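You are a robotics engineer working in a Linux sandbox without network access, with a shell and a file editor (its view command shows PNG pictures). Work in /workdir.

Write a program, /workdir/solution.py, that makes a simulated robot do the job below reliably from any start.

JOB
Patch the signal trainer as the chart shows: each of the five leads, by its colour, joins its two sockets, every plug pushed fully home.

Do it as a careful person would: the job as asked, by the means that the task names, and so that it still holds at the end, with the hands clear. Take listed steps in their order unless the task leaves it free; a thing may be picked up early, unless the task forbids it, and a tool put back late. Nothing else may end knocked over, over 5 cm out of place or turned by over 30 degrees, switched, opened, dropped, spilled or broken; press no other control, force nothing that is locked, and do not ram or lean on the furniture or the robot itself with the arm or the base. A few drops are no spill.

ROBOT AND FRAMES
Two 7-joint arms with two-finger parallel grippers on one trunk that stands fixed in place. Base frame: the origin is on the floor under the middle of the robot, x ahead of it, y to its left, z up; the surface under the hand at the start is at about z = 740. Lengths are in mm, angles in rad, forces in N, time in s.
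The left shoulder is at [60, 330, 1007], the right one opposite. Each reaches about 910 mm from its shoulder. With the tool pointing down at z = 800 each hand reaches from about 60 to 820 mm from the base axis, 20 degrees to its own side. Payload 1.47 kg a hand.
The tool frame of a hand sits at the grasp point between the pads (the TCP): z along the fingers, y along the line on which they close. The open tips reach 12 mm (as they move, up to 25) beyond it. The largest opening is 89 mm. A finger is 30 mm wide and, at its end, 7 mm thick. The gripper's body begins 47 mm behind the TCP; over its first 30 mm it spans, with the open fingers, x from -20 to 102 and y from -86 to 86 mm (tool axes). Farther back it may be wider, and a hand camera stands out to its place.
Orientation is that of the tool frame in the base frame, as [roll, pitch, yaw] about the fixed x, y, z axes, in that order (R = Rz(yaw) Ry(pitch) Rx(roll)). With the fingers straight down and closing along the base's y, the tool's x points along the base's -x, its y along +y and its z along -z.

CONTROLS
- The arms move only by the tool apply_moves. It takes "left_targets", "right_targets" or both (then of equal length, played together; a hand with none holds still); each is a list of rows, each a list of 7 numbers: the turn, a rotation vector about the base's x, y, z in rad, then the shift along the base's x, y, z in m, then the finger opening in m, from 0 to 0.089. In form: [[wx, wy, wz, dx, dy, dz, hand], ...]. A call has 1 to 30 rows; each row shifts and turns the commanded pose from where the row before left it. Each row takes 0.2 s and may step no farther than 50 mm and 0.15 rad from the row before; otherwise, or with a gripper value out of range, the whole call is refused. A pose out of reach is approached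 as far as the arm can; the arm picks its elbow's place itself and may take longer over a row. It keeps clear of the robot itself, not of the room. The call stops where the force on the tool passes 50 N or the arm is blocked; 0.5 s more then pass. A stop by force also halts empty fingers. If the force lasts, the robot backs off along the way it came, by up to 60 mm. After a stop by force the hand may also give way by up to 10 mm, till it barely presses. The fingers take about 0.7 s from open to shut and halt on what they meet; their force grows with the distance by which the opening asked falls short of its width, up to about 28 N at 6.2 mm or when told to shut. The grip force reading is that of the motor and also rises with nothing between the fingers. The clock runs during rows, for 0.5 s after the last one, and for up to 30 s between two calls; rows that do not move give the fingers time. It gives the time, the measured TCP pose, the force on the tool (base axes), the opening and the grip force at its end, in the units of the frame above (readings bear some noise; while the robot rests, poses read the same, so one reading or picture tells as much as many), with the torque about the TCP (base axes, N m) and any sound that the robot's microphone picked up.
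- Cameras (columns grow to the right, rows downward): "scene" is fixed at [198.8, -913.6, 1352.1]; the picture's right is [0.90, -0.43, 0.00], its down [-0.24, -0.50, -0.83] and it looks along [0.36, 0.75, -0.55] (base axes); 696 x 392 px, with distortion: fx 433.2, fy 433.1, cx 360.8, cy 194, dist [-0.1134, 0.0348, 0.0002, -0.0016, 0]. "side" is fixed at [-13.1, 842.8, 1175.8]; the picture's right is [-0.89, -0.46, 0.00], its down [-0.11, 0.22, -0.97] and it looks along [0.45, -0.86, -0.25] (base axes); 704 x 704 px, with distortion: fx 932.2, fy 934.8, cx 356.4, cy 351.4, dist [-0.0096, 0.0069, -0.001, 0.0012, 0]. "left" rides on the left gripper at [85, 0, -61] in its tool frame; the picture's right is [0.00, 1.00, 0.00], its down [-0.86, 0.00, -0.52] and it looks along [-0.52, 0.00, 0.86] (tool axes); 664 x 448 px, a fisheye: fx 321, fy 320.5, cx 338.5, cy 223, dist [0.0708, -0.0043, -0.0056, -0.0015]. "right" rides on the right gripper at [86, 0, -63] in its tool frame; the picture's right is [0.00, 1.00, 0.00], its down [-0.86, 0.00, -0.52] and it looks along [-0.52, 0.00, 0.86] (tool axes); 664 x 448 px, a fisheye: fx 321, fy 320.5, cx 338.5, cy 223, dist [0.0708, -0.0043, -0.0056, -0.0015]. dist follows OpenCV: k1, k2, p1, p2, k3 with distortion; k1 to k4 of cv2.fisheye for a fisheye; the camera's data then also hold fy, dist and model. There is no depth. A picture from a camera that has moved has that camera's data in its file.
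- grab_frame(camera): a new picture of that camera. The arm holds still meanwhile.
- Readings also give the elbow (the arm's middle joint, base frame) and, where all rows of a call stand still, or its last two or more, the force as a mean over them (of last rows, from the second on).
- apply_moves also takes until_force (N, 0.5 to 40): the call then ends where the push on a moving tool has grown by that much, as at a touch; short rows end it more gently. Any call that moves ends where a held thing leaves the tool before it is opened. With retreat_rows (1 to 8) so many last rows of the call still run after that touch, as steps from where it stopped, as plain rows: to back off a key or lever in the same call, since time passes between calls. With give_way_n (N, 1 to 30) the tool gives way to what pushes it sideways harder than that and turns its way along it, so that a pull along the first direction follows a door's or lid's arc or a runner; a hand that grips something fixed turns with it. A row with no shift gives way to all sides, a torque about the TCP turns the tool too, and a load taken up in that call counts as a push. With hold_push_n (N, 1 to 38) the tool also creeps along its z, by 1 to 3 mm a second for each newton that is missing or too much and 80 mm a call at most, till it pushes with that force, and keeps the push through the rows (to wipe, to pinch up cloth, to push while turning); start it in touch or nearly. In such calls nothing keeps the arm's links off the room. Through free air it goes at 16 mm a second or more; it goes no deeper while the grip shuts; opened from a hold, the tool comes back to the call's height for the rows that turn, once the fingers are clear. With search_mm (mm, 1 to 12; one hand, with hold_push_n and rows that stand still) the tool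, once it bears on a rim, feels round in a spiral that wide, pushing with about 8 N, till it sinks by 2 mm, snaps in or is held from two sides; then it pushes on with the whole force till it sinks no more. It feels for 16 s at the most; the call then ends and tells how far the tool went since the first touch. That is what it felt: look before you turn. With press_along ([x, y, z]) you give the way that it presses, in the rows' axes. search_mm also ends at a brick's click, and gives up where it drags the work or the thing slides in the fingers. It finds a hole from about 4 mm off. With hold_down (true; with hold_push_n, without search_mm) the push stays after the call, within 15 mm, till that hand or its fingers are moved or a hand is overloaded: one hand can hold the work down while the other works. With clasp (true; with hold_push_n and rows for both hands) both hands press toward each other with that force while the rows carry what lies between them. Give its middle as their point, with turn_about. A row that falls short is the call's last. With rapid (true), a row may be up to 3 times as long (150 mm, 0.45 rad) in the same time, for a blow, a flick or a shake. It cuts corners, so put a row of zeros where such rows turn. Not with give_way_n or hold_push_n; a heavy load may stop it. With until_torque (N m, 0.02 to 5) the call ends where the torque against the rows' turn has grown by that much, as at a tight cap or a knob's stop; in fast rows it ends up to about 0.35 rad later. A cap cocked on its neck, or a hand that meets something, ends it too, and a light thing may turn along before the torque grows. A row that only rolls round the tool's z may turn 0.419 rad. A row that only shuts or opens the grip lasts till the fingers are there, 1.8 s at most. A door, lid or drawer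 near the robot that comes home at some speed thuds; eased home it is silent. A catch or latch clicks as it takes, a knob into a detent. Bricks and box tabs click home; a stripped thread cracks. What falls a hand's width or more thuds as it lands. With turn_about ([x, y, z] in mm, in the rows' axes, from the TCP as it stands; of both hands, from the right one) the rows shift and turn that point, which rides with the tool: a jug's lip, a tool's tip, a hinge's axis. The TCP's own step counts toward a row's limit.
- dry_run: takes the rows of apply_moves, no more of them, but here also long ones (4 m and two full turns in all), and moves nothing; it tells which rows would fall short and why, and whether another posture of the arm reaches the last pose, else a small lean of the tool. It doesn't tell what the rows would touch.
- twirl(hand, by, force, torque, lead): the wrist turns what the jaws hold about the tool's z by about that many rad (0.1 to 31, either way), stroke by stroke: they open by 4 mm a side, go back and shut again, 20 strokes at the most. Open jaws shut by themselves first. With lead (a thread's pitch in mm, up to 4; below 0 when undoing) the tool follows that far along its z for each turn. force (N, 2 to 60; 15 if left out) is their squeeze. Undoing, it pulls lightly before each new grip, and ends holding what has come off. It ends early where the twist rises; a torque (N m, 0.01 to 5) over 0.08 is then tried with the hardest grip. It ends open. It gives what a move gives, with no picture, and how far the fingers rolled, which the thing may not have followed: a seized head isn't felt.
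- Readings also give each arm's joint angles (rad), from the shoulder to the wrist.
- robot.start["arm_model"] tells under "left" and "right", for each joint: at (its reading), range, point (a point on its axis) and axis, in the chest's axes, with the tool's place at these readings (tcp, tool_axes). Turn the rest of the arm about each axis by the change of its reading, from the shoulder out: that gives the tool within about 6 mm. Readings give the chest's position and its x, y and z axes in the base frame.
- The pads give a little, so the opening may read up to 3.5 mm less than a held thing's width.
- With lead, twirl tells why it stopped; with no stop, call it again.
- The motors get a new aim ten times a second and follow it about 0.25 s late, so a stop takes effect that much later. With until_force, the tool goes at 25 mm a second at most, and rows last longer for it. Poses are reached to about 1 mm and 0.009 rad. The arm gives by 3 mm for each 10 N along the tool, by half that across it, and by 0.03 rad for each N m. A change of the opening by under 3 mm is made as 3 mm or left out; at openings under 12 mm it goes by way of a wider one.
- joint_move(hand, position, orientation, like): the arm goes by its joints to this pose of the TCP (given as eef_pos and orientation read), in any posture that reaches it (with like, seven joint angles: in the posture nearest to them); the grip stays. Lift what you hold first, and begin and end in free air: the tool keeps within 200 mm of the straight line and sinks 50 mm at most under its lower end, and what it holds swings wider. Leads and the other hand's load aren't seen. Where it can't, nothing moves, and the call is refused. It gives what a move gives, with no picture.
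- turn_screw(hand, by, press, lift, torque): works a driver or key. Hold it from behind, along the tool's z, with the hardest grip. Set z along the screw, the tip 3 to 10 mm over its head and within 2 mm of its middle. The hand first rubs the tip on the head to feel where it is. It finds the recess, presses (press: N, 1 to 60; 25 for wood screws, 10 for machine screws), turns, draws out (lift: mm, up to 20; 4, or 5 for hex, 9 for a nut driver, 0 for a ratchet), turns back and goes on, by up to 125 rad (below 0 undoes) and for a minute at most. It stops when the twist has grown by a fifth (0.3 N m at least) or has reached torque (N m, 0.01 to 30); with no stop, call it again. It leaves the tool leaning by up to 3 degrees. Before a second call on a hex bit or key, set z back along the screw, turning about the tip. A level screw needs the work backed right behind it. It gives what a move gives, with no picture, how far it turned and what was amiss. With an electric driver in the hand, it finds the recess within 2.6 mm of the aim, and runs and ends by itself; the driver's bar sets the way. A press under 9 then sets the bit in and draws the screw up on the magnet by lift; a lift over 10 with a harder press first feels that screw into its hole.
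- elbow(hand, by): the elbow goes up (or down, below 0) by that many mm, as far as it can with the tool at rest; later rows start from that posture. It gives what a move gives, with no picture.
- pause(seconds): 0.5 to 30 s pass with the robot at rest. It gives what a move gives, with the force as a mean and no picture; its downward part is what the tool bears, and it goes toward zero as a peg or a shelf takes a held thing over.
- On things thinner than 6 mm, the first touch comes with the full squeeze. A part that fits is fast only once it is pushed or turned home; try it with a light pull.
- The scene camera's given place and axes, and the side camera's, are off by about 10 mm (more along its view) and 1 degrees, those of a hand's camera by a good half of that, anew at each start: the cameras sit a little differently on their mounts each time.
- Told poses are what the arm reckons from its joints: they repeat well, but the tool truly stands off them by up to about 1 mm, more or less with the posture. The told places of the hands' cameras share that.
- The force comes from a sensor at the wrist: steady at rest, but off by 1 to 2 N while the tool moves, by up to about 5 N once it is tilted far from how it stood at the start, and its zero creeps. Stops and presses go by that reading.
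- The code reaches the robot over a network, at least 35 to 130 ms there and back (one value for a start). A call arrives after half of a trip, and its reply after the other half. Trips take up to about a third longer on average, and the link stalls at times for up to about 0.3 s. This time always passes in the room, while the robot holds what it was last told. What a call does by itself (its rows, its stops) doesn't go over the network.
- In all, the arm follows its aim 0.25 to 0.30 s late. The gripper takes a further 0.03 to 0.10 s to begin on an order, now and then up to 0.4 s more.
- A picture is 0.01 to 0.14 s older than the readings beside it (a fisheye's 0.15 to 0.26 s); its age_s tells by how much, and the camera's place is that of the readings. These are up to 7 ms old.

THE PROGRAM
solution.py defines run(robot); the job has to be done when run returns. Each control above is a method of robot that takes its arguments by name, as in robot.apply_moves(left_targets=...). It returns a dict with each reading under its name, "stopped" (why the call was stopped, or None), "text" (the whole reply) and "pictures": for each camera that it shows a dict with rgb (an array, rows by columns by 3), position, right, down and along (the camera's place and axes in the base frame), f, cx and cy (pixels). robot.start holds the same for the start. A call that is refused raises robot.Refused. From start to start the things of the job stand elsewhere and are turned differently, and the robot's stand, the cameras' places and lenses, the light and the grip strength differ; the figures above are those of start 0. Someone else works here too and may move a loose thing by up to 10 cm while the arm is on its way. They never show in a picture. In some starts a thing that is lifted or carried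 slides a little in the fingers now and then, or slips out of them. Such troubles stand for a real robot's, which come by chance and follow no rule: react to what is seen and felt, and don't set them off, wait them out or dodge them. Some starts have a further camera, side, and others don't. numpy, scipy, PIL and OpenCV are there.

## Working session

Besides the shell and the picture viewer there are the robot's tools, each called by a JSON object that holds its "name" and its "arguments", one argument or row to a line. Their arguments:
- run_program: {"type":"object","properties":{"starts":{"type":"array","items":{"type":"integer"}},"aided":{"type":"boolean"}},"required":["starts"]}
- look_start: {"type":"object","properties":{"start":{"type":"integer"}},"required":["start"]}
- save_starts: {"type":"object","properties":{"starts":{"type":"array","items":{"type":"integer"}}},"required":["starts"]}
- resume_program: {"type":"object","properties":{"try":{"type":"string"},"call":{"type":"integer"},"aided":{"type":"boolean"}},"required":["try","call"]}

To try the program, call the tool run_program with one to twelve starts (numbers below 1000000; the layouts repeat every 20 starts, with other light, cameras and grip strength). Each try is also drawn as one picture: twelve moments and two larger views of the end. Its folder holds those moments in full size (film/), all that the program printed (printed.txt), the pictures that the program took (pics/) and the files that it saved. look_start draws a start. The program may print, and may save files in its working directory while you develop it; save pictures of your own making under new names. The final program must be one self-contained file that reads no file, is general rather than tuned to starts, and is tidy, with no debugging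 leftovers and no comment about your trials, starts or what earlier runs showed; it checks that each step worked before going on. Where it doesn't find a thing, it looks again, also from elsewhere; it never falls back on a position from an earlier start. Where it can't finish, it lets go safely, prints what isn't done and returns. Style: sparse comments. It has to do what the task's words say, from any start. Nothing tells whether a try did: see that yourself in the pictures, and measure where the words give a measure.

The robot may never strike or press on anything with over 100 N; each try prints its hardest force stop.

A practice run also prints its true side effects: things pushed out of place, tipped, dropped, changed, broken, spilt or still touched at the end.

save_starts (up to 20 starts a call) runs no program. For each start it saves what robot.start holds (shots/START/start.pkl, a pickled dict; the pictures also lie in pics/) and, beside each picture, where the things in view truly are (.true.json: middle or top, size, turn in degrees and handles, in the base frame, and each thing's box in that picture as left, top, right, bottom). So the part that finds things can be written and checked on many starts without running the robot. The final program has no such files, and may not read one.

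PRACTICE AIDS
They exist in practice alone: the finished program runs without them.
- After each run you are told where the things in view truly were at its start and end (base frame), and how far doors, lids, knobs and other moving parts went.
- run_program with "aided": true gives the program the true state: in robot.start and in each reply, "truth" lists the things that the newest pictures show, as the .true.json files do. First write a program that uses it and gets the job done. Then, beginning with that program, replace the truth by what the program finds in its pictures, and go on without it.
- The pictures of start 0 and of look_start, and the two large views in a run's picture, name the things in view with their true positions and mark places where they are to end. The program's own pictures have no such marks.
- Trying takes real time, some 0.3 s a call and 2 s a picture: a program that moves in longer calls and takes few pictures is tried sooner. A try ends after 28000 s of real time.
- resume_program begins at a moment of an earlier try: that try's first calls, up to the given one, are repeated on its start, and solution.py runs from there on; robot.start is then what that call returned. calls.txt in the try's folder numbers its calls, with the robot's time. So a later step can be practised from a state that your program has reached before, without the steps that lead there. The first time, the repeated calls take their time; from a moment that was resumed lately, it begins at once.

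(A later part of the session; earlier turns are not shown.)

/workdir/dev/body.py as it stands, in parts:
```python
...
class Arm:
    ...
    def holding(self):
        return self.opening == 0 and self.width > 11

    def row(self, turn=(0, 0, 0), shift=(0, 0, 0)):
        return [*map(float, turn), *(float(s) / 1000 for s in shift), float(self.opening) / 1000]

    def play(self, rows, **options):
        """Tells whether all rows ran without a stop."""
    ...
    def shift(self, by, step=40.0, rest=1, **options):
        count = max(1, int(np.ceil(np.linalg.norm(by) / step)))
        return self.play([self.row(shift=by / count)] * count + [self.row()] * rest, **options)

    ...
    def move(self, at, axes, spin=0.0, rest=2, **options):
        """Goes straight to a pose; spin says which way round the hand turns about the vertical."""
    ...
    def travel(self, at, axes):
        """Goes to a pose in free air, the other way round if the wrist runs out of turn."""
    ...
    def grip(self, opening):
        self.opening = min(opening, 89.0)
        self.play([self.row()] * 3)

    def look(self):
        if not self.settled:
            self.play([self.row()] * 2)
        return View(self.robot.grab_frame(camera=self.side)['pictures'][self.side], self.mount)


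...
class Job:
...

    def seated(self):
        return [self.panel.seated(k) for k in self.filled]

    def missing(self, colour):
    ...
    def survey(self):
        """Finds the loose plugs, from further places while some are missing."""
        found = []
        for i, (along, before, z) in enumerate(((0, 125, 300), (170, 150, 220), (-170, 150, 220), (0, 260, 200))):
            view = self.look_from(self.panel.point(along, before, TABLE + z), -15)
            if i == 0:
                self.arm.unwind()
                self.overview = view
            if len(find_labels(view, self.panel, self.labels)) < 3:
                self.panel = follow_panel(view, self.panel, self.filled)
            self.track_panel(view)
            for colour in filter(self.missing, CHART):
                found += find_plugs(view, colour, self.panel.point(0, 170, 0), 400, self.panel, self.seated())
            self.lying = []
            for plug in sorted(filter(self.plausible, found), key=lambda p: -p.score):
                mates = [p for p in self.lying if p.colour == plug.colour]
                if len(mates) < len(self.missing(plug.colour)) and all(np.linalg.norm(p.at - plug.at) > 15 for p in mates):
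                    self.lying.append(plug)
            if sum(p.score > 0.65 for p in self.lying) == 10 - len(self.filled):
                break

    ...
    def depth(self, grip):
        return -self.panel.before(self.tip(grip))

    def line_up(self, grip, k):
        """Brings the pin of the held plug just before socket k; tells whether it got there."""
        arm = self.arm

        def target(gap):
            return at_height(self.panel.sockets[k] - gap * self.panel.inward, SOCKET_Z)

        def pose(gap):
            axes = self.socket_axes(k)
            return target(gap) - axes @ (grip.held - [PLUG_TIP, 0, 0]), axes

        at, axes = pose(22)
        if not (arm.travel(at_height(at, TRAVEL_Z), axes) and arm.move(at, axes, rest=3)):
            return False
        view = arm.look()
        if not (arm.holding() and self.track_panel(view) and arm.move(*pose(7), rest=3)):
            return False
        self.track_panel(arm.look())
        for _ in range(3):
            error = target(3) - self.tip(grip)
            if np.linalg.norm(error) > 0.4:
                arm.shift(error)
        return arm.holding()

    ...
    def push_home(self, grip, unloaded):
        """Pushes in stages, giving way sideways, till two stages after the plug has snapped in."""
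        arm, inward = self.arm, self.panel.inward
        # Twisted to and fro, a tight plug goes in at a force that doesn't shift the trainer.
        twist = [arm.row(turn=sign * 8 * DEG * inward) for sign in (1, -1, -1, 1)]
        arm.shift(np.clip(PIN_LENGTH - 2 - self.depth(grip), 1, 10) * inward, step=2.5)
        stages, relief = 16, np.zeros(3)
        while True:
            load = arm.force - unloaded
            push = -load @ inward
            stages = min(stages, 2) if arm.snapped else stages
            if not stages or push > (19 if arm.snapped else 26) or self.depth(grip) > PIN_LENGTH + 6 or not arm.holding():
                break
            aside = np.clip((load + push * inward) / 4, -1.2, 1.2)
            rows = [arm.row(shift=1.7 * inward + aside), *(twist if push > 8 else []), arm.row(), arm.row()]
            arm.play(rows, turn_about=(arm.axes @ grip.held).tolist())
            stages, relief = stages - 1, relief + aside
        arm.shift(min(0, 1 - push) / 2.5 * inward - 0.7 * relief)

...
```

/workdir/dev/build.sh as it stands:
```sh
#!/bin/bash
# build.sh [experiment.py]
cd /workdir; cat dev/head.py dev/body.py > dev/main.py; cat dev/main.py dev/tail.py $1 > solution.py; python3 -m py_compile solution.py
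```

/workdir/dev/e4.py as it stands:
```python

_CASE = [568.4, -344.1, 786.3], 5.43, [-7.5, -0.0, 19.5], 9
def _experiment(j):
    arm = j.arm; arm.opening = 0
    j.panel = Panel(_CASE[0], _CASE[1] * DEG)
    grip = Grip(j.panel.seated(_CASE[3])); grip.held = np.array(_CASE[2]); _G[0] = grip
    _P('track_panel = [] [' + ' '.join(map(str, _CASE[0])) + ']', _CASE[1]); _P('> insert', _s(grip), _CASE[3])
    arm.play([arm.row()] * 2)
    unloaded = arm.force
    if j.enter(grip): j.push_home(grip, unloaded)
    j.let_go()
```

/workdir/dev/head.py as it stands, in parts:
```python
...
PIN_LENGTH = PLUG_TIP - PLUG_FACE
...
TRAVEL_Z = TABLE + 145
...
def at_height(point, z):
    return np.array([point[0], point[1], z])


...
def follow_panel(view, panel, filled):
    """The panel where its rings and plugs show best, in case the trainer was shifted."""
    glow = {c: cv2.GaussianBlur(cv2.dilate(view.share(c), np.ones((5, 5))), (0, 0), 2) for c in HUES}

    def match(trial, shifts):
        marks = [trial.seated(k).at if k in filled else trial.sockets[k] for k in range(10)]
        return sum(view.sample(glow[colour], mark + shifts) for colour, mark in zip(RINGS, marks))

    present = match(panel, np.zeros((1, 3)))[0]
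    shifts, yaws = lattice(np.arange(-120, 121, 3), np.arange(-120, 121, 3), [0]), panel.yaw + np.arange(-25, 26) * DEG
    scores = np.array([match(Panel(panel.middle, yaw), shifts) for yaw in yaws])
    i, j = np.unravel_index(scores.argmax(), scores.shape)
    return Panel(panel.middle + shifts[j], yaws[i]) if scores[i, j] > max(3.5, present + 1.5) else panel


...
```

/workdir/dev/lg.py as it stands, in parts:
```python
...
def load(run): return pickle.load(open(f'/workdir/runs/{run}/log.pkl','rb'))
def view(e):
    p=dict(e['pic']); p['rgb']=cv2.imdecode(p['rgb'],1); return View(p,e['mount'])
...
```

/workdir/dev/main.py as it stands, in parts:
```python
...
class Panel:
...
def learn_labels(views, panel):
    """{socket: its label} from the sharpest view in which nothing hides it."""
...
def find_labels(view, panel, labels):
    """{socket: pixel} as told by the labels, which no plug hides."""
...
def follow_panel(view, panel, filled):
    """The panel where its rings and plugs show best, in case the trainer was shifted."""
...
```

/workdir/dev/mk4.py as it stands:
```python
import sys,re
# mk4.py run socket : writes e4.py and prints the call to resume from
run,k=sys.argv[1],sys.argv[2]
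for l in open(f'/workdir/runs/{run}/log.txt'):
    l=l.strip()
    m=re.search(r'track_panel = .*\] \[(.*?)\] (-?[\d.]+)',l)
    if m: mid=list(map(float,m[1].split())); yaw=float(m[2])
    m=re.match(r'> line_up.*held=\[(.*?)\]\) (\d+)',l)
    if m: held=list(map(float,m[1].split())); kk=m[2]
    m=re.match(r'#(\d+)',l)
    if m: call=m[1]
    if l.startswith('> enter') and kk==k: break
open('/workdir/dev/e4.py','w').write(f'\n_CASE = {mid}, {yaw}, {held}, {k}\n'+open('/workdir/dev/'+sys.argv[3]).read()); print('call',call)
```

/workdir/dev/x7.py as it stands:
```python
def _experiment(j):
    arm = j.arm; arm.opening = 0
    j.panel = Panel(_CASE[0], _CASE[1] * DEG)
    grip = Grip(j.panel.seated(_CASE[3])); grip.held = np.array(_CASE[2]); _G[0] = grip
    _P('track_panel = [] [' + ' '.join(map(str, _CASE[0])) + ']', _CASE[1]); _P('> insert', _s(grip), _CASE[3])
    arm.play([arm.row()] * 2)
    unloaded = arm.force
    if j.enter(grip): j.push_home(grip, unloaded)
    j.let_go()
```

```bash
cd /workdir/dev; cat lg.py; cat lb.py; cat sum.py | head -40; nproc
```

```text
import sys,pickle; sys.path.insert(0,'/workdir/dev')
from main import *
import main
np.set_printoptions(precision=1,suppress=True,legacy='1.25',linewidth=200)
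def load(run): return pickle.load(open(f'/workdir/runs/{run}/log.pkl','rb'))
def view(e):
    p=dict(e['pic']); p['rgb']=cv2.imdecode(p['rgb'],1); return View(p,e['mount'])
def things(e,name):
    t=e['truth']; t=t['things'] if isinstance(t,dict) else (t or [])
    return [np.array(x['centre']) for x in t if x['name']==name]
def tile(ims,cols,out='/workdir/view/a.png'):
    ims=list(ims)
    while len(ims)%cols: ims.append(ims[0]*0)
    cv2.imwrite(out,np.vstack([np.hstack(ims[i:i+cols]) for i in range(0,len(ims),cols)])[...,::-1])
def prep(rgb,label,crop=None,sc=1,gamma=.8):
    im=rgb[::-1,::-1]
    if crop: im=im[crop[1]:crop[3],crop[0]:crop[2]]
    im=cv2.resize(np.ascontiguousarray(im),None,fx=sc,fy=sc,interpolation=cv2.INTER_CUBIC if sc>1 else cv2.INTER_AREA)
    im=(255*(im/255)**gamma).astype(np.uint8); cv2.putText(im,label,(4,14),0,.5,(255,255,0),1); return im
if __name__=='__main__':
    # lg.py cols scale crop|- run:i,j,k ...
    cols,sc=int(sys.argv[1]),float(sys.argv[2]); crop=None if sys.argv[3]=='-' else list(map(int,sys.argv[3].split(','))); ims=[]
    for a in sys.argv[4:]:
        run,ids=a.split(':'); L=load(run)
        ids=[i for i,e in enumerate(L) if e['tag']==ids] if ids[0].isalpha() else map(int,ids.split(','))
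        ims+=[prep(cv2.imdecode(L[i]['pic']['rgb'],1),f"{run[-2:]} {i} {L[i]['tag']} #{L[i]['call']}",crop,sc) for i in ids]
    tile(ims,cols)
from lg import *
import glob,os,collections
R=collections.defaultdict(list)
for pat in sys.argv[1:]:
  for d in sorted(glob.glob(f'/workdir/runs/{pat}_*')):
    run=os.path.basename(d); L=load(run)
    first=next(i for i,e in enumerate(L) if e['tag']=='survey')
    panel=Panel(*L[first]['panel']); vs=[]
    for e in L[:first]:
        if e['tag']=='calibrate': e['mount']=L[first]['mount']; vs.append(view(e))
    labels=learn_labels(vs,panel); R['learned'].append(len(labels))
    for i,e in enumerate(L):
        if e['tag']=='line_up':
            v=view(e); p=Panel(*e['panel']); n=len(find_labels(v,p,labels)); key='first' if L[i-1]['tag']!='line_up' else 'second'
            R[key].append(n)
            if n<2 and key=='first': print(run,i,n)
            if key=='first':
                for s in (-70,-35,35,70): R['alias'].append(len(find_labels(v,Panel(p.middle+s*p.left,p.yaw),labels)))
for k,r in R.items(): print(k,sorted(collections.Counter(r).items()))
import sys,re
# one line per attempt
for d in sys.argv[1:]:
    print('==',d); line=''; n=0
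    for l in open(f'/workdir/runs/{d}/log.txt'):
        l=l.strip()
        m=re.match(r'#(\d+) PIC (\d+) (\w+)',l)
        if m: pic=m.group(2); call=m.group(1); n+=m.group(3)=='survey'
        if l.startswith('> patch_one') or l.startswith('> inspect') or l.startswith('END'):
            if line: print(line)
            line=f'p{pic} c{call} s{n} '+re.sub(r'\s+',' ',l.replace('> patch_one','').replace('747.','').replace('. ',' '))[:90]; n=0
        elif l.startswith('< aim') and 'Grip' not in l: line+=' AIM-NONE'
        elif l.startswith('< take'):
            m=re.search(r'= (\w+) Grip\(sq=(\w+),turn=(-?\d+),lean=(\d+),w=([\d.]+),z=([\d.]+)',l)
            line+=(' take' if m[1]=='True' else ' TAKE-FAIL')+('' if m[2]=='True' else ' NSQ')+(f' turn{m[3]}' if m[3]!='0' else '')+(f' lean{m[4]}' if m[4]!='0' else '')+(f' z{m[6]}' if m[6]!='766.6' else '')+(f' w{w}' if abs(float(w)-14.4)>.5 else '')
        elif l.startswith('< line_up') and 'False' in l: line+=' LINEUP-FAIL'
        elif l.startswith('< enter') and 'False' in l: line+=' ENTER-FAIL'
        elif l.startswith('< push_home'): line+=f' F{fmax:.0f}'+(' snap' if 'True' in l else ' NOSNAP')
        elif l.startswith('> push_home'): fmax=0
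        elif l.startswith('< standing_proud'): line+=' '+l.split('=')[1].strip()[:4]
        elif l.startswith('< pose_in_hand'): line+=' ih'+l.split('=')[1].strip()
        elif l.startswith('> set_down'): line+=' setdown'
        elif l.startswith('> drag'): line+=' DRAG'
        elif 'REFUSED' in l or 'Error' in l: line+=' '+l[:100]
        m=re.match(r'#\d+ t.*F \[(.*?)\] w ([\d.]+)',l)
        if m:
            w=m[2]; fmax=max(globals().get('fmax',0),-float(m[1].split()[0]))
            if 'search_mm' in l: line+=' search'
            if 'left the tool' in l: line+=f' LEFT(w{w})'
            if 'thud' in l: line+=' THUD'
            if 'passed' in l or 'blocked' in l: line+=' BLOCKED'
    print(line)
2
```

```bash
cd /workdir/dev; cat > fp.py <<'EOF'
from lg import *
import glob,os,collections,time
rng=np.random.default_rng(0)
R=collections.defaultdict(list)
for d in sorted(glob.glob(f'/workdir/runs/{sys.argv[1]}_*'))[:int(sys.argv[2])]:
    run=os.path.basename(d); L=load(run)
    first=next(i for i,e in enumerate(L) if e['tag']=='survey')
    panel=Panel(*L[first]['panel']); vs=[]
    for e in L[:first]:
        if e['tag']=='calibrate': e['mount']=L[first]['mount']; vs.append(view(e))
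    labels=learn_labels(vs,panel)
    for i,e in enumerate(L):
        if e['tag']==sys.argv[3]:
            v=view(e); p=Panel(*e['panel']); n=len(find_labels(v,p,labels)); R['labels'].append(n)
            q=follow_panel(v,p,e['filled']); R['jump'].append(q is not p)
            s=rng.choice([-70,-35,35,70]); w=Panel(p.middle+s*p.left,p.yaw)
            R['aliaslabels'].append(len(find_labels(v,w,labels)))
            q=follow_panel(v,w,e['filled']); err=np.linalg.norm(q.sockets-p.sockets,axis=1).max()
            R['recover'].append('ok' if err<12 else 'same' if q is w else 'bad')
for k,r in R.items(): print(k,sorted(collections.Counter(r).items()))
EOF
time python3 fp.py 022 12 secure
```

```text
labels [(4, 4), (5, 20), (6, 28), (7, 22), (8, 14), (9, 17), (10, 11), (11, 2), (12, 3)]
jump [(False, 112), (True, 9)]
aliaslabels [(0, 55), (1, 42), (2, 18), (3, 5), (4, 1)]
recover [('bad', 22), ('ok', 99)]
real	1m10.801s
user	1m10.917s
sys	0m0.148s
```

```bash
cd /workdir/dev; cp body.py body_022.py; cp head.py head_022.py; python3 - <<'EOF'
s=open('body.py').read()
old=s[s.index("        arm.shift(np.clip(PIN_LENGTH - 2 - self.depth(grip), 1, 10)"):s.index("        arm.shift(min(0, 1 - push)")]
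new='''        arm.shift(np.clip(PIN_LENGTH - 3.5 - self.depth(grip), 1, 10) * inward, step=2.5)
        stages, relief = 26, np.zeros(3)
        while True:
            load = arm.force - unloaded
            push = -load @ inward
            stages = min(stages, 2) if arm.snapped else stages
            if not stages or push > (19 if arm.snapped else 26) or self.depth(grip) > PIN_LENGTH + 7 or not arm.holding():
                break
            ahead = 1.7 if arm.snapped or push < 12 else 0.7
            aside = np.clip((load + push * inward) / 4, -1.2, 1.2)
            rows = [arm.row(shift=ahead * inward + aside), *(twist if push > 8 else []), arm.row(), arm.row()]
            arm.play(rows, turn_about=(arm.axes @ grip.held).tolist())
            stages, relief = stages - 1, relief + aside
'''
s=s.replace(old,new)

s=s.replace('''    def seated(self):
        return [self.panel.seated(k) for k in self.filled]
''','''    def shifted(self, view):
        """The panel at its new place if the trainer was shifted, else None."""
        in_place = len(find_labels(view, self.panel, self.labels)) >= 3
        return None if in_place else follow_panel(view, self.panel, self.filled)

    def seated(self):
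        return [self.panel.seated(k) for k in self.filled]
''')
s=s.replace('''            if len(find_labels(view, self.panel, self.labels)) < 3:
                self.panel = follow_panel(view, self.panel, self.filled)
''','''            self.panel = self.shifted(view) or self.panel
''')
s=s.replace('''        if not (arm.travel(at_height(at, TRAVEL_Z), axes) and arm.move(at, axes, rest=3)):
            return False
''','''        if not arm.travel(at_height(at, TRAVEL_Z), axes) or self.shifted(arm.look()) or not arm.move(at, axes, rest=3):
            return False
''')
open('body.py','w').write(s)
h=open('head.py').read()
h=h.replace('"""The panel where its rings and plugs show best, in case the trainer was shifted."""','"""The panel where its rings and plugs show clearly better than at its known place, or None."""')
h=h.replace("if scores[i, j] > max(3.5, present + 1.5) else panel","if scores[i, j] > max(3.5, present + 1.5) else None")
open('head.py','w').write(h)
EOF
diff body.py body_022.py; python3 push.py 022 | grep -A12 start231 | cut -c1-300; python3 mk4.py 022_start222 11 x7.py; ./build.sh dev/e4.py
```

```text
211,215d210
<     def shifted(self, view):
<         """The panel at its new place if the trainer was shifted, else None."""
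<         in_place = len(find_labels(view, self.panel, self.labels)) >= 3
<         return None if in_place else follow_panel(view, self.panel, self.filled)
< 
236c231,232
<             self.panel = self.shifted(view) or self.panel
---
>             if len(find_labels(view, self.panel, self.labels)) < 3:
>                 self.panel = follow_panel(view, self.panel, self.filled)
418c414
<         if not arm.travel(at_height(at, TRAVEL_Z), axes) or self.shifted(arm.look()) or not arm.move(at, axes, rest=3):
---
>         if not (arm.travel(at_height(at, TRAVEL_Z), axes) and arm.move(at, axes, rest=3)):
442,443c438,439
<         arm.shift(np.clip(PIN_LENGTH - 3.5 - self.depth(grip), 1, 10) * inward, step=2.5)
<         stages, relief = 26, np.zeros(3)
---
>         arm.shift(np.clip(PIN_LENGTH - 2 - self.depth(grip), 1, 10) * inward, step=2.5)
>         stages, relief = 16, np.zeros(3)
448c444
<             if not stages or push > (19 if arm.snapped else 26) or self.depth(grip) > PIN_LENGTH + 7 or not arm.holding():
---
>             if not stages or push > (19 if arm.snapped else 26) or self.depth(grip) > PIN_LENGTH + 6 or not arm.holding():
450d445
<             ahead = 1.7 if arm.snapped or push < 12 else 0.7
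452c447
<             rows = [arm.row(shift=ahead * inward + aside), *(twist if push > 8 else []), arm.row(), arm.row()]
---
>             rows = [arm.row(shift=1.7 * inward + aside), *(twist if push > 8 else []), arm.row(), arm.row()]
== /workdir/runs/022_start231
7 J  0.1  0.1 -2.9 11.4(14,-0,6) 13.0(13,0,5) 14.0(14,0,3) 15.6(13,0,4) 17.1(14,0,3)* 17.6(16,0,2) 17.8(18,-0,3) 17.5(4,1,1)
1 J  0.   0.9 -2.3 4.6(22,-9,7) 6.8(19,-4,2) 8.1(21,-4,1) 11.9(12,1,-4) 14.2(11,1,-3) 16.1(11,1,-2) 18.2(11,1,-1) 20.0(11,-0,-1)* 22.3(8,3,-2) 24.1(9,3,-0) 24.0(-1,5,-6)
8 J -0.6  1.  -2.5 11.2(14,-3,4) 14.6(9,-1,1)* 16.1(9,-0,0) 16.2(15,-1,3) 16.0(-0,1,-2)
2 J -0.2  1.1 -2.2 11.7(8,-3,1) 15.1(5,0,-1) 15.1(8,-1,0) 16.5(9,-2,1)* 16.7(14,-3,2) 16.8(16,-3,2) 16.6(2,1,-2)
9 J -0.2  0.3 -2.9 11.7(13,-0,5) 13.2(13,0,4) 14.6(12,0,2) 16.1(12,0,2)* 17.1(12,0,2) 17.3(16,0,2) 17.1(5,1,0)
6 J -0.3  0.6 -2.6 12.4(9,-1,4) 15.7(4,1,1)* 15.7(8,-0,2) 16.5(11,-2,3) 16.4(-0,2,-2)
5 J -0.2  0.7 -2.5 12.1(9,-4,2) 15.1(6,-2,1) 15.3(10,-3,2) 16.8(9,-1,0)* 16.8(13,-1,1) 16.9(17,-1,3) 16.8(3,-0,-1)
4 J -0.3  0.9 -2.3 12.8(8,-4,1) 15.6(5,-0,0)* 15.6(7,-1,1) 16.6(9,-1,-0) 16.5(2,-1,-1)
11 J -0.8  0.9 -2.7 10.1(9,-0,4) 11.6(11,-0,3) 12.2(12,0,4) 13.5(13,-0,2) 15.1(13,0,1)* 16.3(13,0,1) 16.5(19,-0,3) 16.2(1,-0,-2)
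10 J -2.3  1.9  2.6 12.1(11,1,4) 13.5(11,1,2) 14.3(14,0,2) 16.9(10,-0,0)* 18.0(12,1,2) 18.1(16,1,1) 17.9(-2,-2,-4)
carry []
== /workdir/runs/022_start232
call 292
```

{"name": "resume_program", "arguments": {
  "try": "022_start222",
  "call": 292
}}

```text
start 222: the program ran to its end; ended at 579 s after 16 calls; force stops 0; side effects: none; picture: runs/023_start222/film.png
truly, at the start (base frame, mm): red patch lead middle [627.0, -235.0, 743.0]; red patch plug middle [632.0, -47.0, 747.0], turned -5.0 degrees; red patch plug middle [622.0, -423.0, 747.0], turned 178.0 degrees; blue patch lead middle [554.0, -210.0, 743.0]; blue patch plug middle [567.0, -23.0, 747.0], turned -175.0 degrees; blue patch plug middle [542.0, -398.0, 747.0], turned -12.0 degrees; yellow patch lead middle [473.0, -230.0, 743.0]; yellow patch plug middle [473.0, -42.0, 747.0], turned -19.0 degrees; yellow patch plug middle [473.0, -418.0, 747.0], turned -165.0 degrees; green patch lead middle [510.0, -230.0, 743.0]; green patch plug middle [510.0, -42.0, 747.0], turned -156.0 degrees; green patch plug middle [510.0, -418.0, 747.0], turned -20.0 degrees; white patch lead middle [432.0, -227.0, 743.0]; white patch plug middle [431.0, -39.0, 747.0], turned 5.0 degrees; white patch plug middle [432.0, -415.0, 747.0], turned 174.0 degrees; brass thumb nut middle [469.0, 68.0, 747.0], turned -90.0 degrees
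truly, at the end (base frame, mm): red patch lead middle [610.0, -134.0, 762.0]; red patch plug middle [708.0, -42.0, 786.0], turned -9.0 degrees; red patch plug middle [680.0, -250.0, 786.0], turned -148.0 degrees; blue patch lead middle [606.0, -170.0, 764.0]; blue patch plug middle [704.0, -77.0, 786.0], turned -80.0 degrees; blue patch plug middle [675.0, -285.0, 786.0], turned -131.0 degrees; yellow patch lead middle [590.0, -148.0, 771.0]; yellow patch plug middle [694.0, -146.0, 786.0], turned -53.0 degrees; yellow patch plug middle [689.0, -181.0, 786.0], turned 133.0 degrees; green patch lead middle [599.0, -227.0, 770.0]; green patch plug middle [685.0, -216.0, 786.0], turned -72.0 degrees; green patch plug middle [671.0, -320.0, 786.0], turned 92.0 degrees; white patch lead middle [527.0, -280.0, 755.0]; white patch plug middle [451.0, -113.0, 747.0], turned 37.0 degrees; white patch plug middle [661.0, -389.0, 786.0], turned 167.0 degrees; signal trainer middle [752.0, -207.0, 795.0], turned -98.0 degrees
0 [0, 0, 0, 0, 0]
```

```bash
cd /workdir/dev; python3 push.py 023; ls ../runs | tail -3; tail -5 ../runs/023_start222/log.txt | cut -c1-200; python3 mk4.py 022_start224 11 x7.py; ./build.sh dev/e4.py
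```

```text
== /workdir/runs/023_start222
11 J -0.8  0.9 -2.7 9.1(17,-2,5) 10.6(14,-0,2) 11.0(14,-0,2) 11.5(14,-0,0) 12.1(14,-0,0) 12.6(16,-0,1) 13.3(16,-0,1) 14.5(13,-0,0) 15.4(13,0,0)* 16.7(12,0,-0) 16.8(19,-1,2) 16.6(2,-0,-2)
carry []
022_start234
022_start235
023_start222
   #14 t577 r n2 [ 651.4 -387.8  804.3] F [-2.4  0.2 -1.8] w 14.4 J [-0.8  0.9 -2.7]  
 < push_home = None True 
 #15 t578 r n3 [ 652.1 -388.1  805.6] F [-0.2 -0.2  0.1] w 24.4 J [-0.8  0.9 -2.7]  
 #16 t579 r n2 [ 650.8 -387.8  884.8] F [ 0.1 -0.4  0.3] w 24.4 J [-0.8  1.  -2.7]  
 END set() {'red': 0, 'blue': 0, 'yellow': 0, 'green': 0, 'white': 0}
call 298
```

{"name": "resume_program", "arguments": {
  "try": "022_start224",
  "call": 298
}}

```text
start 224: the program ran to its end; ended at 608 s after 17 calls; force stops 0; side effects: none; picture: runs/024_start224/film.png
truly, at the start (base frame, mm): red patch lead middle [479.0, -165.0, 743.0]; red patch plug middle [503.0, 22.0, 747.0], turned -10.0 degrees; red patch plug middle [454.0, -351.0, 747.0], turned 172.0 degrees; blue patch lead middle [396.0, -185.0, 743.0]; blue patch plug middle [397.0, 2.0, 747.0], turned -172.0 degrees; blue patch plug middle [395.0, -373.0, 747.0], turned -9.0 degrees; yellow patch lead middle [326.0, -206.0, 743.0]; yellow patch plug middle [328.0, -18.0, 747.0], turned 3.0 degrees; yellow patch plug middle [324.0, -394.0, 747.0], turned 173.0 degrees; green patch lead middle [361.0, -186.0, 743.0]; green patch plug middle [365.0, 2.0, 747.0], turned 178.0 degrees; green patch plug middle [357.0, -373.0, 747.0], turned 4.0 degrees; white patch lead middle [270.0, -229.0, 743.0]; white patch plug middle [292.0, -43.0, 747.0], turned -2.0 degrees; white patch plug middle [248.0, -416.0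, 747.0], turned 167.0 degrees; iron yoke middle [409.0, 100.0, 753.0], turned -90.0 degrees
truly, at the end (base frame, mm): red patch lead middle [459.0, -119.0, 767.0]; red patch plug middle [554.0, -20.0, 786.0], turned -65.0 degrees; red patch plug middle [539.0, -230.0, 786.0], turned -151.0 degrees; blue patch lead middle [501.0, -142.0, 765.0]; blue patch plug middle [551.0, -55.0, 786.0], turned -90.0 degrees; blue patch plug middle [536.0, -265.0, 786.0], turned 89.0 degrees; yellow patch lead middle [444.0, -132.0, 765.0]; yellow patch plug middle [546.0, -125.0, 786.0], turned -52.0 degrees; yellow patch plug middle [544.0, -160.0, 786.0], turned -149.0 degrees; green patch lead middle [463.0, -209.0, 765.0]; green patch plug middle [541.0, -195.0, 786.0], turned 64.0 degrees; green patch plug middle [534.0, -300.0, 786.0], turned 99.0 degrees; white patch lead middle [393.0, -264.0, 756.0]; white patch plug middle [308.0, -100.0, 747.0], turned 46.0 degrees; white patch plug middle [529.0, -369.0, 786.0], turned 60.0 degrees; signal trainer middle [607.0, -182.0, 795.0], turned -94.0 degrees
0 [0, 0, 0, 0, 0]
```

```bash
cd /workdir/dev; python3 push.py 024; python3 mk4.py 022_start231 1 x7.py; ./build.sh dev/e4.py
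```

```text
== /workdir/runs/024_start224
11 J  1.8 -1.7 -2.4 13.7(2,-0,1) 13.8(7,-1,3) 13.9(9,-0,2) 15.5(12,-1,3) 16.0(11,-1,2) 16.6(13,-1,2) 17.0(13,-1,2) 17.8(11,0,-1) 19.5(12,0,1)* 22.1(12,-1,2) 23.1(14,-1,2) 22.8(1,-0,2)
carry []
call 82
```

```bash
cd /workdir/dev; ./build.sh; tail -3 ../solution.py | cut -c1-120
```

```text
    try: (_experiment if '_experiment' in globals() else Job.work)(j)
    except Exception: _P(_tb.format_exc()); print('EXCEPTION', _tb.format_exc()[-300:])
    finally: _pk.dump(_LOG, open('log.pkl', 'wb')); _P('END', j.home, j.tries); print(len(j.home), list(j.tries.values()
```

{"name": "run_program", "arguments": {
  "starts": [240,243,247,253,256,257,258,259],
  "aided": false
}}

```text
start 240: the program ran to its end; ended at 730 s after 385 calls; force stops 1, the hardest at 50 N; side effects: none; picture: runs/025_start240/film.png
truly, at the start (base frame, mm): red patch lead middle [484.0, -251.0, 743.0]; red patch plug middle [478.0, -64.0, 747.0], turned -32.0 degrees; red patch plug middle [499.0, -438.0, 747.0], turned -147.0 degrees; blue patch lead middle [503.0, -242.0, 744.0]; blue patch plug middle [512.0, -63.0, 747.0], turned -151.0 degrees; blue patch plug middle [463.0, -417.0, 747.0], turned -122.0 degrees; yellow patch lead middle [390.0, -175.0, 743.0]; yellow patch plug middle [415.0, 11.0, 747.0], turned 4.0 degrees; yellow patch plug middle [366.0, -362.0, 747.0], turned 155.0 degrees; green patch lead middle [408.0, -276.0, 743.0]; green patch plug middle [420.0, -89.0, 747.0], turned 138.0 degrees; green patch plug middle [401.0, -464.0, 747.0], turned 33.0 degrees; white patch lead middle [321.0, -231.0, 743.0]; white patch plug middle [330.0, -43.0, 747.0], turned 2.0 degrees; white patch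 plug middle [310.0, -419.0, 747.0], turned 171.0 degrees; signal trainer middle [631.0, -271.0, 795.0], turned -83.0 degrees
truly, at the end (base frame, mm): red patch lead middle [514.0, -212.0, 764.0]; red patch plug middle [548.0, -123.0, 786.0], turned -78.0 degrees; red patch plug middle [575.0, -331.0, 786.0], turned 99.0 degrees; blue patch lead middle [522.0, -252.0, 764.0]; blue patch plug middle [553.0, -158.0, 786.0], turned -80.0 degrees; blue patch plug middle [580.0, -366.0, 786.0], turned 101.0 degrees; yellow patch lead middle [463.0, -256.0, 765.0]; yellow patch plug middle [562.0, -227.0, 786.0], turned -44.0 degrees; yellow patch plug middle [566.0, -262.0, 786.0], turned -110.0 degrees; green patch lead middle [481.0, -360.0, 763.0]; green patch plug middle [571.0, -297.0, 786.0], turned -23.0 degrees; green patch plug middle [584.0, -401.0, 786.0], turned 155.0 degrees; white patch lead middle [489.0, -463.0, 765.0]; white patch plug middle [589.0, -435.0, 786.0], turned 157.0 degrees; white patch plug middle [593.0, -470.0, 786.0], turned -96.0 degrees; signal trainer middle [633.0, -271.0, 795.0], turned -83.0 degrees
10 [2, 3, 2, 2, 2]

start 243: the program ran to its end; ended at 766 s after 404 calls; force stops 0; side effects: none; picture: runs/025_start243/film.png
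truly, at the start (base frame, mm): red patch lead middle [625.0, -148.0, 743.0]; red patch plug middle [665.0, 35.0, 747.0], turned -9.0 degrees; red patch plug middle [584.0, -332.0, 747.0], turned 0.0 degrees; blue patch lead middle [572.0, -251.0, 743.0]; blue patch plug middle [564.0, -63.0, 747.0], turned 109.0 degrees; blue patch plug middle [582.0, -439.0, 747.0], turned 92.0 degrees; yellow patch lead middle [453.0, -132.0, 743.0]; yellow patch plug middle [424.0, 54.0, 747.0], turned 11.0 degrees; yellow patch plug middle [480.0, -318.0, 747.0], turned -177.0 degrees; green patch lead middle [506.0, -213.0, 743.0]; green patch plug middle [508.0, -25.0, 747.0], turned 178.0 degrees; green patch plug middle [504.0, -401.0, 747.0], turned 5.0 degrees; white patch lead middle [411.0, -218.0, 743.0]; white patch plug middle [419.0, -30.0, 747.0], turned 2.0 degrees; white patch plug middle [403.0, -406.0, 747.0], turned 172.0 degrees; brass thumb nut middle [469.0, 68.0, 747.0], turned -90.0 degrees
truly, at the end (base frame, mm): red patch lead middle [585.0, -208.0, 763.0]; red patch plug middle [652.0, -88.0, 786.0], turned -78.0 degrees; red patch plug middle [671.0, -297.0, 786.0], turned 99.0 degrees; blue patch lead middle [616.0, -217.0, 762.0]; blue patch plug middle [655.0, -122.0, 786.0], turned -80.0 degrees; blue patch plug middle [674.0, -331.0, 786.0], turned 100.0 degrees; yellow patch lead middle [562.0, -218.0, 765.0]; yellow patch plug middle [661.0, -192.0, 786.0], turned 56.0 degrees; yellow patch plug middle [664.0, -227.0, 786.0], turned 164.0 degrees; green patch lead middle [575.0, -321.0, 763.0]; green patch plug middle [668.0, -262.0, 786.0], turned 17.0 degrees; green patch plug middle [677.0, -366.0, 786.0], turned 96.0 degrees; white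 patch lead middle [580.0, -425.0, 765.0]; white patch plug middle [681.0, -401.0, 786.0], turned 52.0 degrees; white patch plug middle [684.0, -436.0, 786.0], turned 149.0 degrees; signal trainer middle [731.0, -238.0, 795.0], turned -85.0 degrees
10 [4, 2, 2, 2, 2]

start 247: the program ran to its end; ended at 672 s after 362 calls; force stops 0; side effects: none; picture: runs/025_start247/film.png
truly, at the start (base frame, mm): red patch lead middle [501.0, -308.0, 743.0]; red patch plug middle [481.0, -121.0, 747.0], turned 3.0 degrees; red patch plug middle [520.0, -495.0, 747.0], turned -175.0 degrees; blue patch lead middle [449.0, -279.0, 743.0]; blue patch plug middle [446.0, -91.0, 747.0], turned -170.0 degrees; blue patch plug middle [452.0, -467.0, 747.0], turned -7.0 degrees; yellow patch lead middle [373.0, -330.0, 743.0]; yellow patch plug middle [373.0, -142.0, 747.0], turned -19.0 degrees; yellow patch plug middle [373.0, -518.0, 747.0], turned -165.0 degrees; green patch lead middle [407.0, -328.0, 743.0]; green patch plug middle [405.0, -140.0, 747.0], turned 180.0 degrees; green patch plug middle [409.0, -516.0, 747.0], turned 6.0 degrees; white patch lead middle [311.0, -268.0, 743.0]; white patch plug middle [310.0, -80.0, 747.0], turned 5.0 degrees; white patch plug middle [310.0, -456.0, 747.0], turned 174.0 degrees; brass thumb nut middle [369.0, -32.0, 747.0], turned -90.0 degrees
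truly, at the end (base frame, mm): red patch lead middle [469.0, -302.0, 764.0]; red patch plug middle [544.0, -189.0, 786.0], turned -45.0 degrees; red patch plug middle [565.0, -398.0, 786.0], turned 100.0 degrees; blue patch lead middle [473.0, -336.0, 767.0]; blue patch plug middle [548.0, -224.0, 786.0], turned -30.0 degrees; blue patch plug middle [569.0, -432.0, 786.0], turned -134.0 degrees; yellow patch lead middle [455.0, -320.0, 765.0]; yellow patch plug middle [555.0, -293.0, 786.0], turned -52.0 degrees; yellow patch plug middle [558.0, -328.0, 786.0], turned 137.0 degrees; green patch lead middle [470.0, -423.0, 763.0]; green patch plug middle [562.0, -363.0, 786.0], turned -22.0 degrees; green patch plug middle [572.0, -467.0, 786.0], turned 145.0 degrees; white patch lead middle [476.0, -527.0, 765.0]; white patch plug middle [576.0, -502.0, 786.0], turned 175.0 degrees; white patch plug middle [580.0, -537.0, 786.0], turned -137.0 degrees; signal trainer middle [625.0, -339.0, 795.0], turned -84.0 degrees
10 [2, 2, 2, 2, 2]

start 253: the program ran to its end; ended at 730 s after 394 calls; force stops 0; side effects: none; picture: runs/025_start253/film.png
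truly, at the start (base frame, mm): red patch lead middle [505.0, -269.0, 744.0]; red patch plug middle [561.0, -92.0, 747.0], turned -39.0 degrees; red patch plug middle [491.0, -454.0, 747.0], turned 173.0 degrees; blue patch lead middle [468.0, -171.0, 744.0]; blue patch plug middle [506.0, 12.0, 747.0], turned -161.0 degrees; blue patch plug middle [451.0, -359.0, 747.0], turned 32.0 degrees; yellow patch lead middle [373.0, -230.0, 743.0]; yellow patch plug middle [373.0, -42.0, 747.0], turned -19.0 degrees; yellow patch plug middle [373.0, -418.0, 747.0], turned -165.0 degrees; green patch lead middle [495.0, -175.0, 743.0]; green patch plug middle [468.0, 9.0, 747.0], turned -142.0 degrees; green patch plug middle [528.0, -359.0, 747.0], turned -13.0 degrees; white patch lead middle [305.0, -164.0, 743.0]; white patch plug middle [304.0, 24.0, 747.0], turned 5.0 degrees; white patch plug middle [305.0, -352.0, 747.0], turned 174.0 degrees; iron yoke middle [459.0, 100.0, 753.0], turned -90.0 degrees
truly, at the end (base frame, mm): red patch lead middle [480.0, -146.0, 761.0]; red patch plug middle [566.0, -41.0, 786.0], turned 65.0 degrees; red patch plug middle [563.0, -251.0, 786.0], turned -170.0 degrees; blue patch lead middle [480.0, -179.0, 765.0]; blue patch plug middle [565.0, -76.0, 786.0], turned -58.0 degrees; blue patch plug middle [563.0, -286.0, 786.0], turned -130.0 degrees; yellow patch lead middle [463.0, -162.0, 765.0]; yellow patch plug middle [564.0, -146.0, 786.0], turned -81.0 degrees; yellow patch plug middle [564.0, -181.0, 786.0], turned 127.0 degrees; green patch lead middle [490.0, -235.0, 768.0]; green patch plug middle [564.0, -216.0, 786.0], turned 86.0 degrees; green patch plug middle [562.0, -321.0, 786.0], turned 111.0 degrees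; white patch lead middle [460.0, -369.0, 765.0]; white patch plug middle [562.0, -356.0, 786.0], turned -76.0 degrees; white patch plug middle [561.0, -391.0, 786.0], turned 161.0 degrees; signal trainer middle [629.0, -199.0, 795.0], turned -91.0 degrees
10 [3, 2, 2, 3, 2]

start 256: the program ran to its end; ended at 728 s after 379 calls; force stops 0; side effects: none; picture: runs/025_start256/film.png
truly, at the start (base frame, mm): red patch lead middle [567.0, -284.0, 743.0]; red patch plug middle [598.0, -99.0, 747.0], turned -25.0 degrees; red patch plug middle [537.0, -470.0, 747.0], turned 179.0 degrees; blue patch lead middle [585.0, -363.0, 743.0]; blue patch plug middle [641.0, -184.0, 747.0], turned 84.0 degrees; blue patch plug middle [554.0, -548.0, 747.0], turned 40.0 degrees; yellow patch lead middle [423.0, -330.0, 743.0]; yellow patch plug middle [423.0, -142.0, 747.0], turned -19.0 degrees; yellow patch plug middle [423.0, -518.0, 747.0], turned -165.0 degrees; green patch lead middle [485.0, -318.0, 743.0]; green patch plug middle [500.0, -130.0, 747.0], turned 175.0 degrees; green patch plug middle [471.0, -505.0, 747.0], turned 1.0 degrees; white patch lead middle [380.0, -327.0, 743.0]; white patch plug middle [385.0, -139.0, 747.0], turned 3.0 degrees; white patch plug middle [375.0, -515.0, 747.0], turned 172.0 degrees; brass thumb nut middle [419.0, -32.0, 747.0], turned -90.0 degrees
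truly, at the end (base frame, mm): red patch lead middle [554.0, -302.0, 766.0]; red patch plug middle [645.0, -201.0, 786.0], turned 30.0 degrees; red patch plug middle [636.0, -410.0, 786.0], turned -115.0 degrees; blue patch lead middle [591.0, -324.0, 763.0]; blue patch plug middle [644.0, -236.0, 786.0], turned -90.0 degrees; blue patch plug middle [634.0, -445.0, 786.0], turned 91.0 degrees; yellow patch lead middle [538.0, -318.0, 765.0]; yellow patch plug middle [641.0, -306.0, 786.0], turned -51.0 degrees; yellow patch plug middle [639.0, -341.0, 786.0], turned -149.0 degrees; green patch lead middle [538.0, -422.0, 764.0]; green patch plug middle [637.0, -375.0, 786.0], turned 67.0 degrees; green patch plug middle [633.0, -480.0, 786.0], turned 152.0 degrees; white patch lead middle [529.0, -526.0, 765.0]; white patch plug middle [631.0, -515.0, 786.0], turned -74.0 degrees; white patch plug middle [629.0, -550.0, 786.0], turned 178.0 degrees; signal trainer middle [703.0, -361.0, 795.0], turned -93.0 degrees
10 [2, 3, 2, 2, 2]

start 257: the program ran to its end; ended at 660 s after 364 calls; force stops 0; side effects: none; picture: runs/025_start257/film.png
truly, at the start (base frame, mm): red patch lead middle [454.0, -199.0, 743.0]; red patch plug middle [459.0, -11.0, 747.0], turned -5.0 degrees; red patch plug middle [448.0, -387.0, 747.0], turned 178.0 degrees; blue patch lead middle [417.0, -314.0, 743.0]; blue patch plug middle [396.0, -127.0, 747.0], turned -165.0 degrees; blue patch plug middle [439.0, -501.0, 747.0], turned -2.0 degrees; yellow patch lead middle [326.0, -255.0, 743.0]; yellow patch plug middle [323.0, -67.0, 747.0], turned 4.0 degrees; yellow patch plug middle [328.0, -443.0, 747.0], turned 175.0 degrees; green patch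 lead middle [360.0, -280.0, 743.0]; green patch plug middle [360.0, -92.0, 747.0], turned -156.0 degrees; green patch plug middle [360.0, -468.0, 747.0], turned -20.0 degrees; white patch lead middle [256.0, -164.0, 743.0]; white patch plug middle [254.0, 24.0, 747.0], turned 5.0 degrees; white patch plug middle [257.0, -352.0, 747.0], turned 174.0 degrees; brass thumb nut middle [319.0, 18.0, 747.0], turned -90.0 degrees
truly, at the end (base frame, mm): red patch lead middle [441.0, -200.0, 765.0]; red patch plug middle [537.0, -105.0, 786.0], turned 26.0 degrees; red patch plug middle [516.0, -314.0, 786.0], turned -117.0 degrees; blue patch lead middle [480.0, -225.0, 765.0]; blue patch plug middle [533.0, -139.0, 786.0], turned -92.0 degrees; blue patch plug middle [513.0, -348.0, 786.0], turned 87.0 degrees; yellow patch lead middle [424.0, -213.0, 765.0]; yellow patch plug middle [527.0, -209.0, 786.0], turned 56.0 degrees; yellow patch plug middle [523.0, -244.0, 786.0], turned 155.0 degrees; green patch lead middle [439.0, -292.0, 766.0]; green patch plug middle [520.0, -279.0, 786.0], turned -82.0 degrees; green patch plug middle [510.0, -383.0, 786.0], turned 92.0 degrees; white patch lead middle [403.0, -424.0, 765.0]; white patch plug middle [506.0, -418.0, 786.0], turned 178.0 degrees; white patch plug middle [503.0, -453.0, 786.0], turned -121.0 degrees; signal trainer middle [586.0, -268.0, 795.0], turned -96.0 degrees
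10 [2, 2, 2, 2, 2]

start 258: the program ran to its end; ended at 770 s after 410 calls; force stops 0; side effects: none; picture: runs/025_start258/film.png
truly, at the start (base frame, mm): red patch lead middle [503.0, -264.0, 743.0]; red patch plug middle [507.0, -76.0, 747.0], turned -4.0 degrees; red patch plug middle [499.0, -452.0, 747.0], turned 178.0 degrees; blue patch lead middle [545.0, -169.0, 743.0]; blue patch plug middle [528.0, 18.0, 747.0], turned -166.0 degrees; blue patch plug middle [563.0, -356.0, 747.0], turned -3.0 degrees; yellow patch lead middle [458.0, -203.0, 743.0]; yellow patch plug middle [450.0, -15.0, 747.0], turned 6.0 degrees; yellow patch plug middle [465.0, -391.0, 747.0], turned 176.0 degrees; green patch lead middle [423.0, -227.0, 743.0]; green patch plug middle [416.0, -39.0, 747.0], turned -179.0 degrees; green patch plug middle [430.0, -414.0, 747.0], turned 8.0 degrees; white patch lead middle [321.0, -223.0, 743.0]; white patch plug middle [326.0, -35.0, 747.0], turned 3.0 degrees; white patch plug middle [315.0, -411.0, 747.0], turned 172.0 degrees; iron yoke middle [459.0, 100.0, 753.0], turned -90.0 degrees
truly, at the end (base frame, mm): red patch lead middle [522.0, -142.0, 764.0]; red patch plug middle [581.0, -48.0, 786.0], turned -87.0 degrees; red patch plug middle [591.0, -258.0, 786.0], turned 96.0 degrees; blue patch lead middle [528.0, -176.0, 765.0]; blue patch plug middle [583.0, -83.0, 786.0], turned -86.0 degrees; blue patch plug middle [592.0, -293.0, 786.0], turned 96.0 degrees; yellow patch lead middle [485.0, -176.0, 766.0]; yellow patch plug middle [586.0, -153.0, 786.0], turned -87.0 degrees; yellow patch plug middle [588.0, -188.0, 786.0], turned -114.0 degrees; green patch lead middle [494.0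, -279.0, 764.0]; green patch plug middle [589.0, -223.0, 786.0], turned 4.0 degrees; green patch plug middle [594.0, -328.0, 786.0], turned 180.0 degrees; white patch lead middle [494.0, -383.0, 765.0]; white patch plug middle [595.0, -363.0, 786.0], turned -29.0 degrees; white patch plug middle [597.0, -398.0, 786.0], turned -126.0 degrees; signal trainer middle [653.0, -203.0, 795.0], turned -87.0 degrees
10 [2, 4, 2, 2, 2]

start 259: the program ran to its end; ended at 911 s after 494 calls; force stops 0; side effects: none; picture: runs/025_start259/film.png
truly, at the start (base frame, mm): red patch lead middle [511.0, -122.0, 743.0]; red patch plug middle [516.0, 66.0, 747.0], turned -5.0 degrees; red patch plug middle [505.0, -310.0, 747.0], turned 178.0 degrees; blue patch lead middle [520.0, -265.0, 743.0]; blue patch plug middle [525.0, -77.0, 747.0], turned -173.0 degrees; blue patch plug middle [516.0, -453.0, 747.0], turned -10.0 degrees; yellow patch lead middle [373.0, -230.0, 743.0]; yellow patch plug middle [373.0, -42.0, 747.0], turned -19.0 degrees; yellow patch plug middle [373.0, -418.0, 747.0], turned -165.0 degrees; green patch lead middle [428.0, -221.0, 743.0]; green patch plug middle [430.0, -33.0, 747.0], turned 179.0 degrees; green patch plug middle [427.0, -409.0, 747.0], turned 5.0 degrees; white patch lead middle [321.0, -213.0, 743.0]; white patch plug middle [306.0, -26.0, 747.0], turned 9.0 degrees; white patch plug middle [334.0, -401.0, 747.0], turned 178.0 degrees; iron yoke middle [459.0, 100.0, 753.0], turned -90.0 degrees
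truly, at the end (base frame, mm): red patch lead middle [434.0, -160.0, 773.0]; red patch plug middle [495.0, -46.0, 786.0], turned 98.0 degrees; red patch plug middle [535.0, -253.0, 786.0], turned 105.0 degrees; blue patch lead middle [476.0, -180.0, 764.0]; blue patch plug middle [502.0, -81.0, 786.0], turned -77.0 degrees; blue patch plug middle [541.0, -287.0, 786.0], turned 104.0 degrees; yellow patch lead middle [418.0, -185.0, 765.0]; yellow patch plug middle [515.0, -149.0, 786.0], turned 85.0 degrees; yellow patch plug middle [522.0, -184.0, 786.0], turned 115.0 degrees; green patch lead middle [443.0, -280.0, 762.0]; green patch plug middle [528.0, -218.0, 786.0], turned 99.0 degrees; green patch plug middle [548.0, -321.0, 786.0], turned 113.0 degrees; white patch lead middle [457.0, -389.0, 765.0]; white patch plug middle [555.0, -356.0, 786.0], turned -51.0 degrees; white patch plug middle [561.0, -390.0, 786.0], turned -110.0 degrees; signal trainer middle [589.0, -189.0, 795.0], turned -79.0 degrees
10 [3, 5, 2, 4, 2]
```

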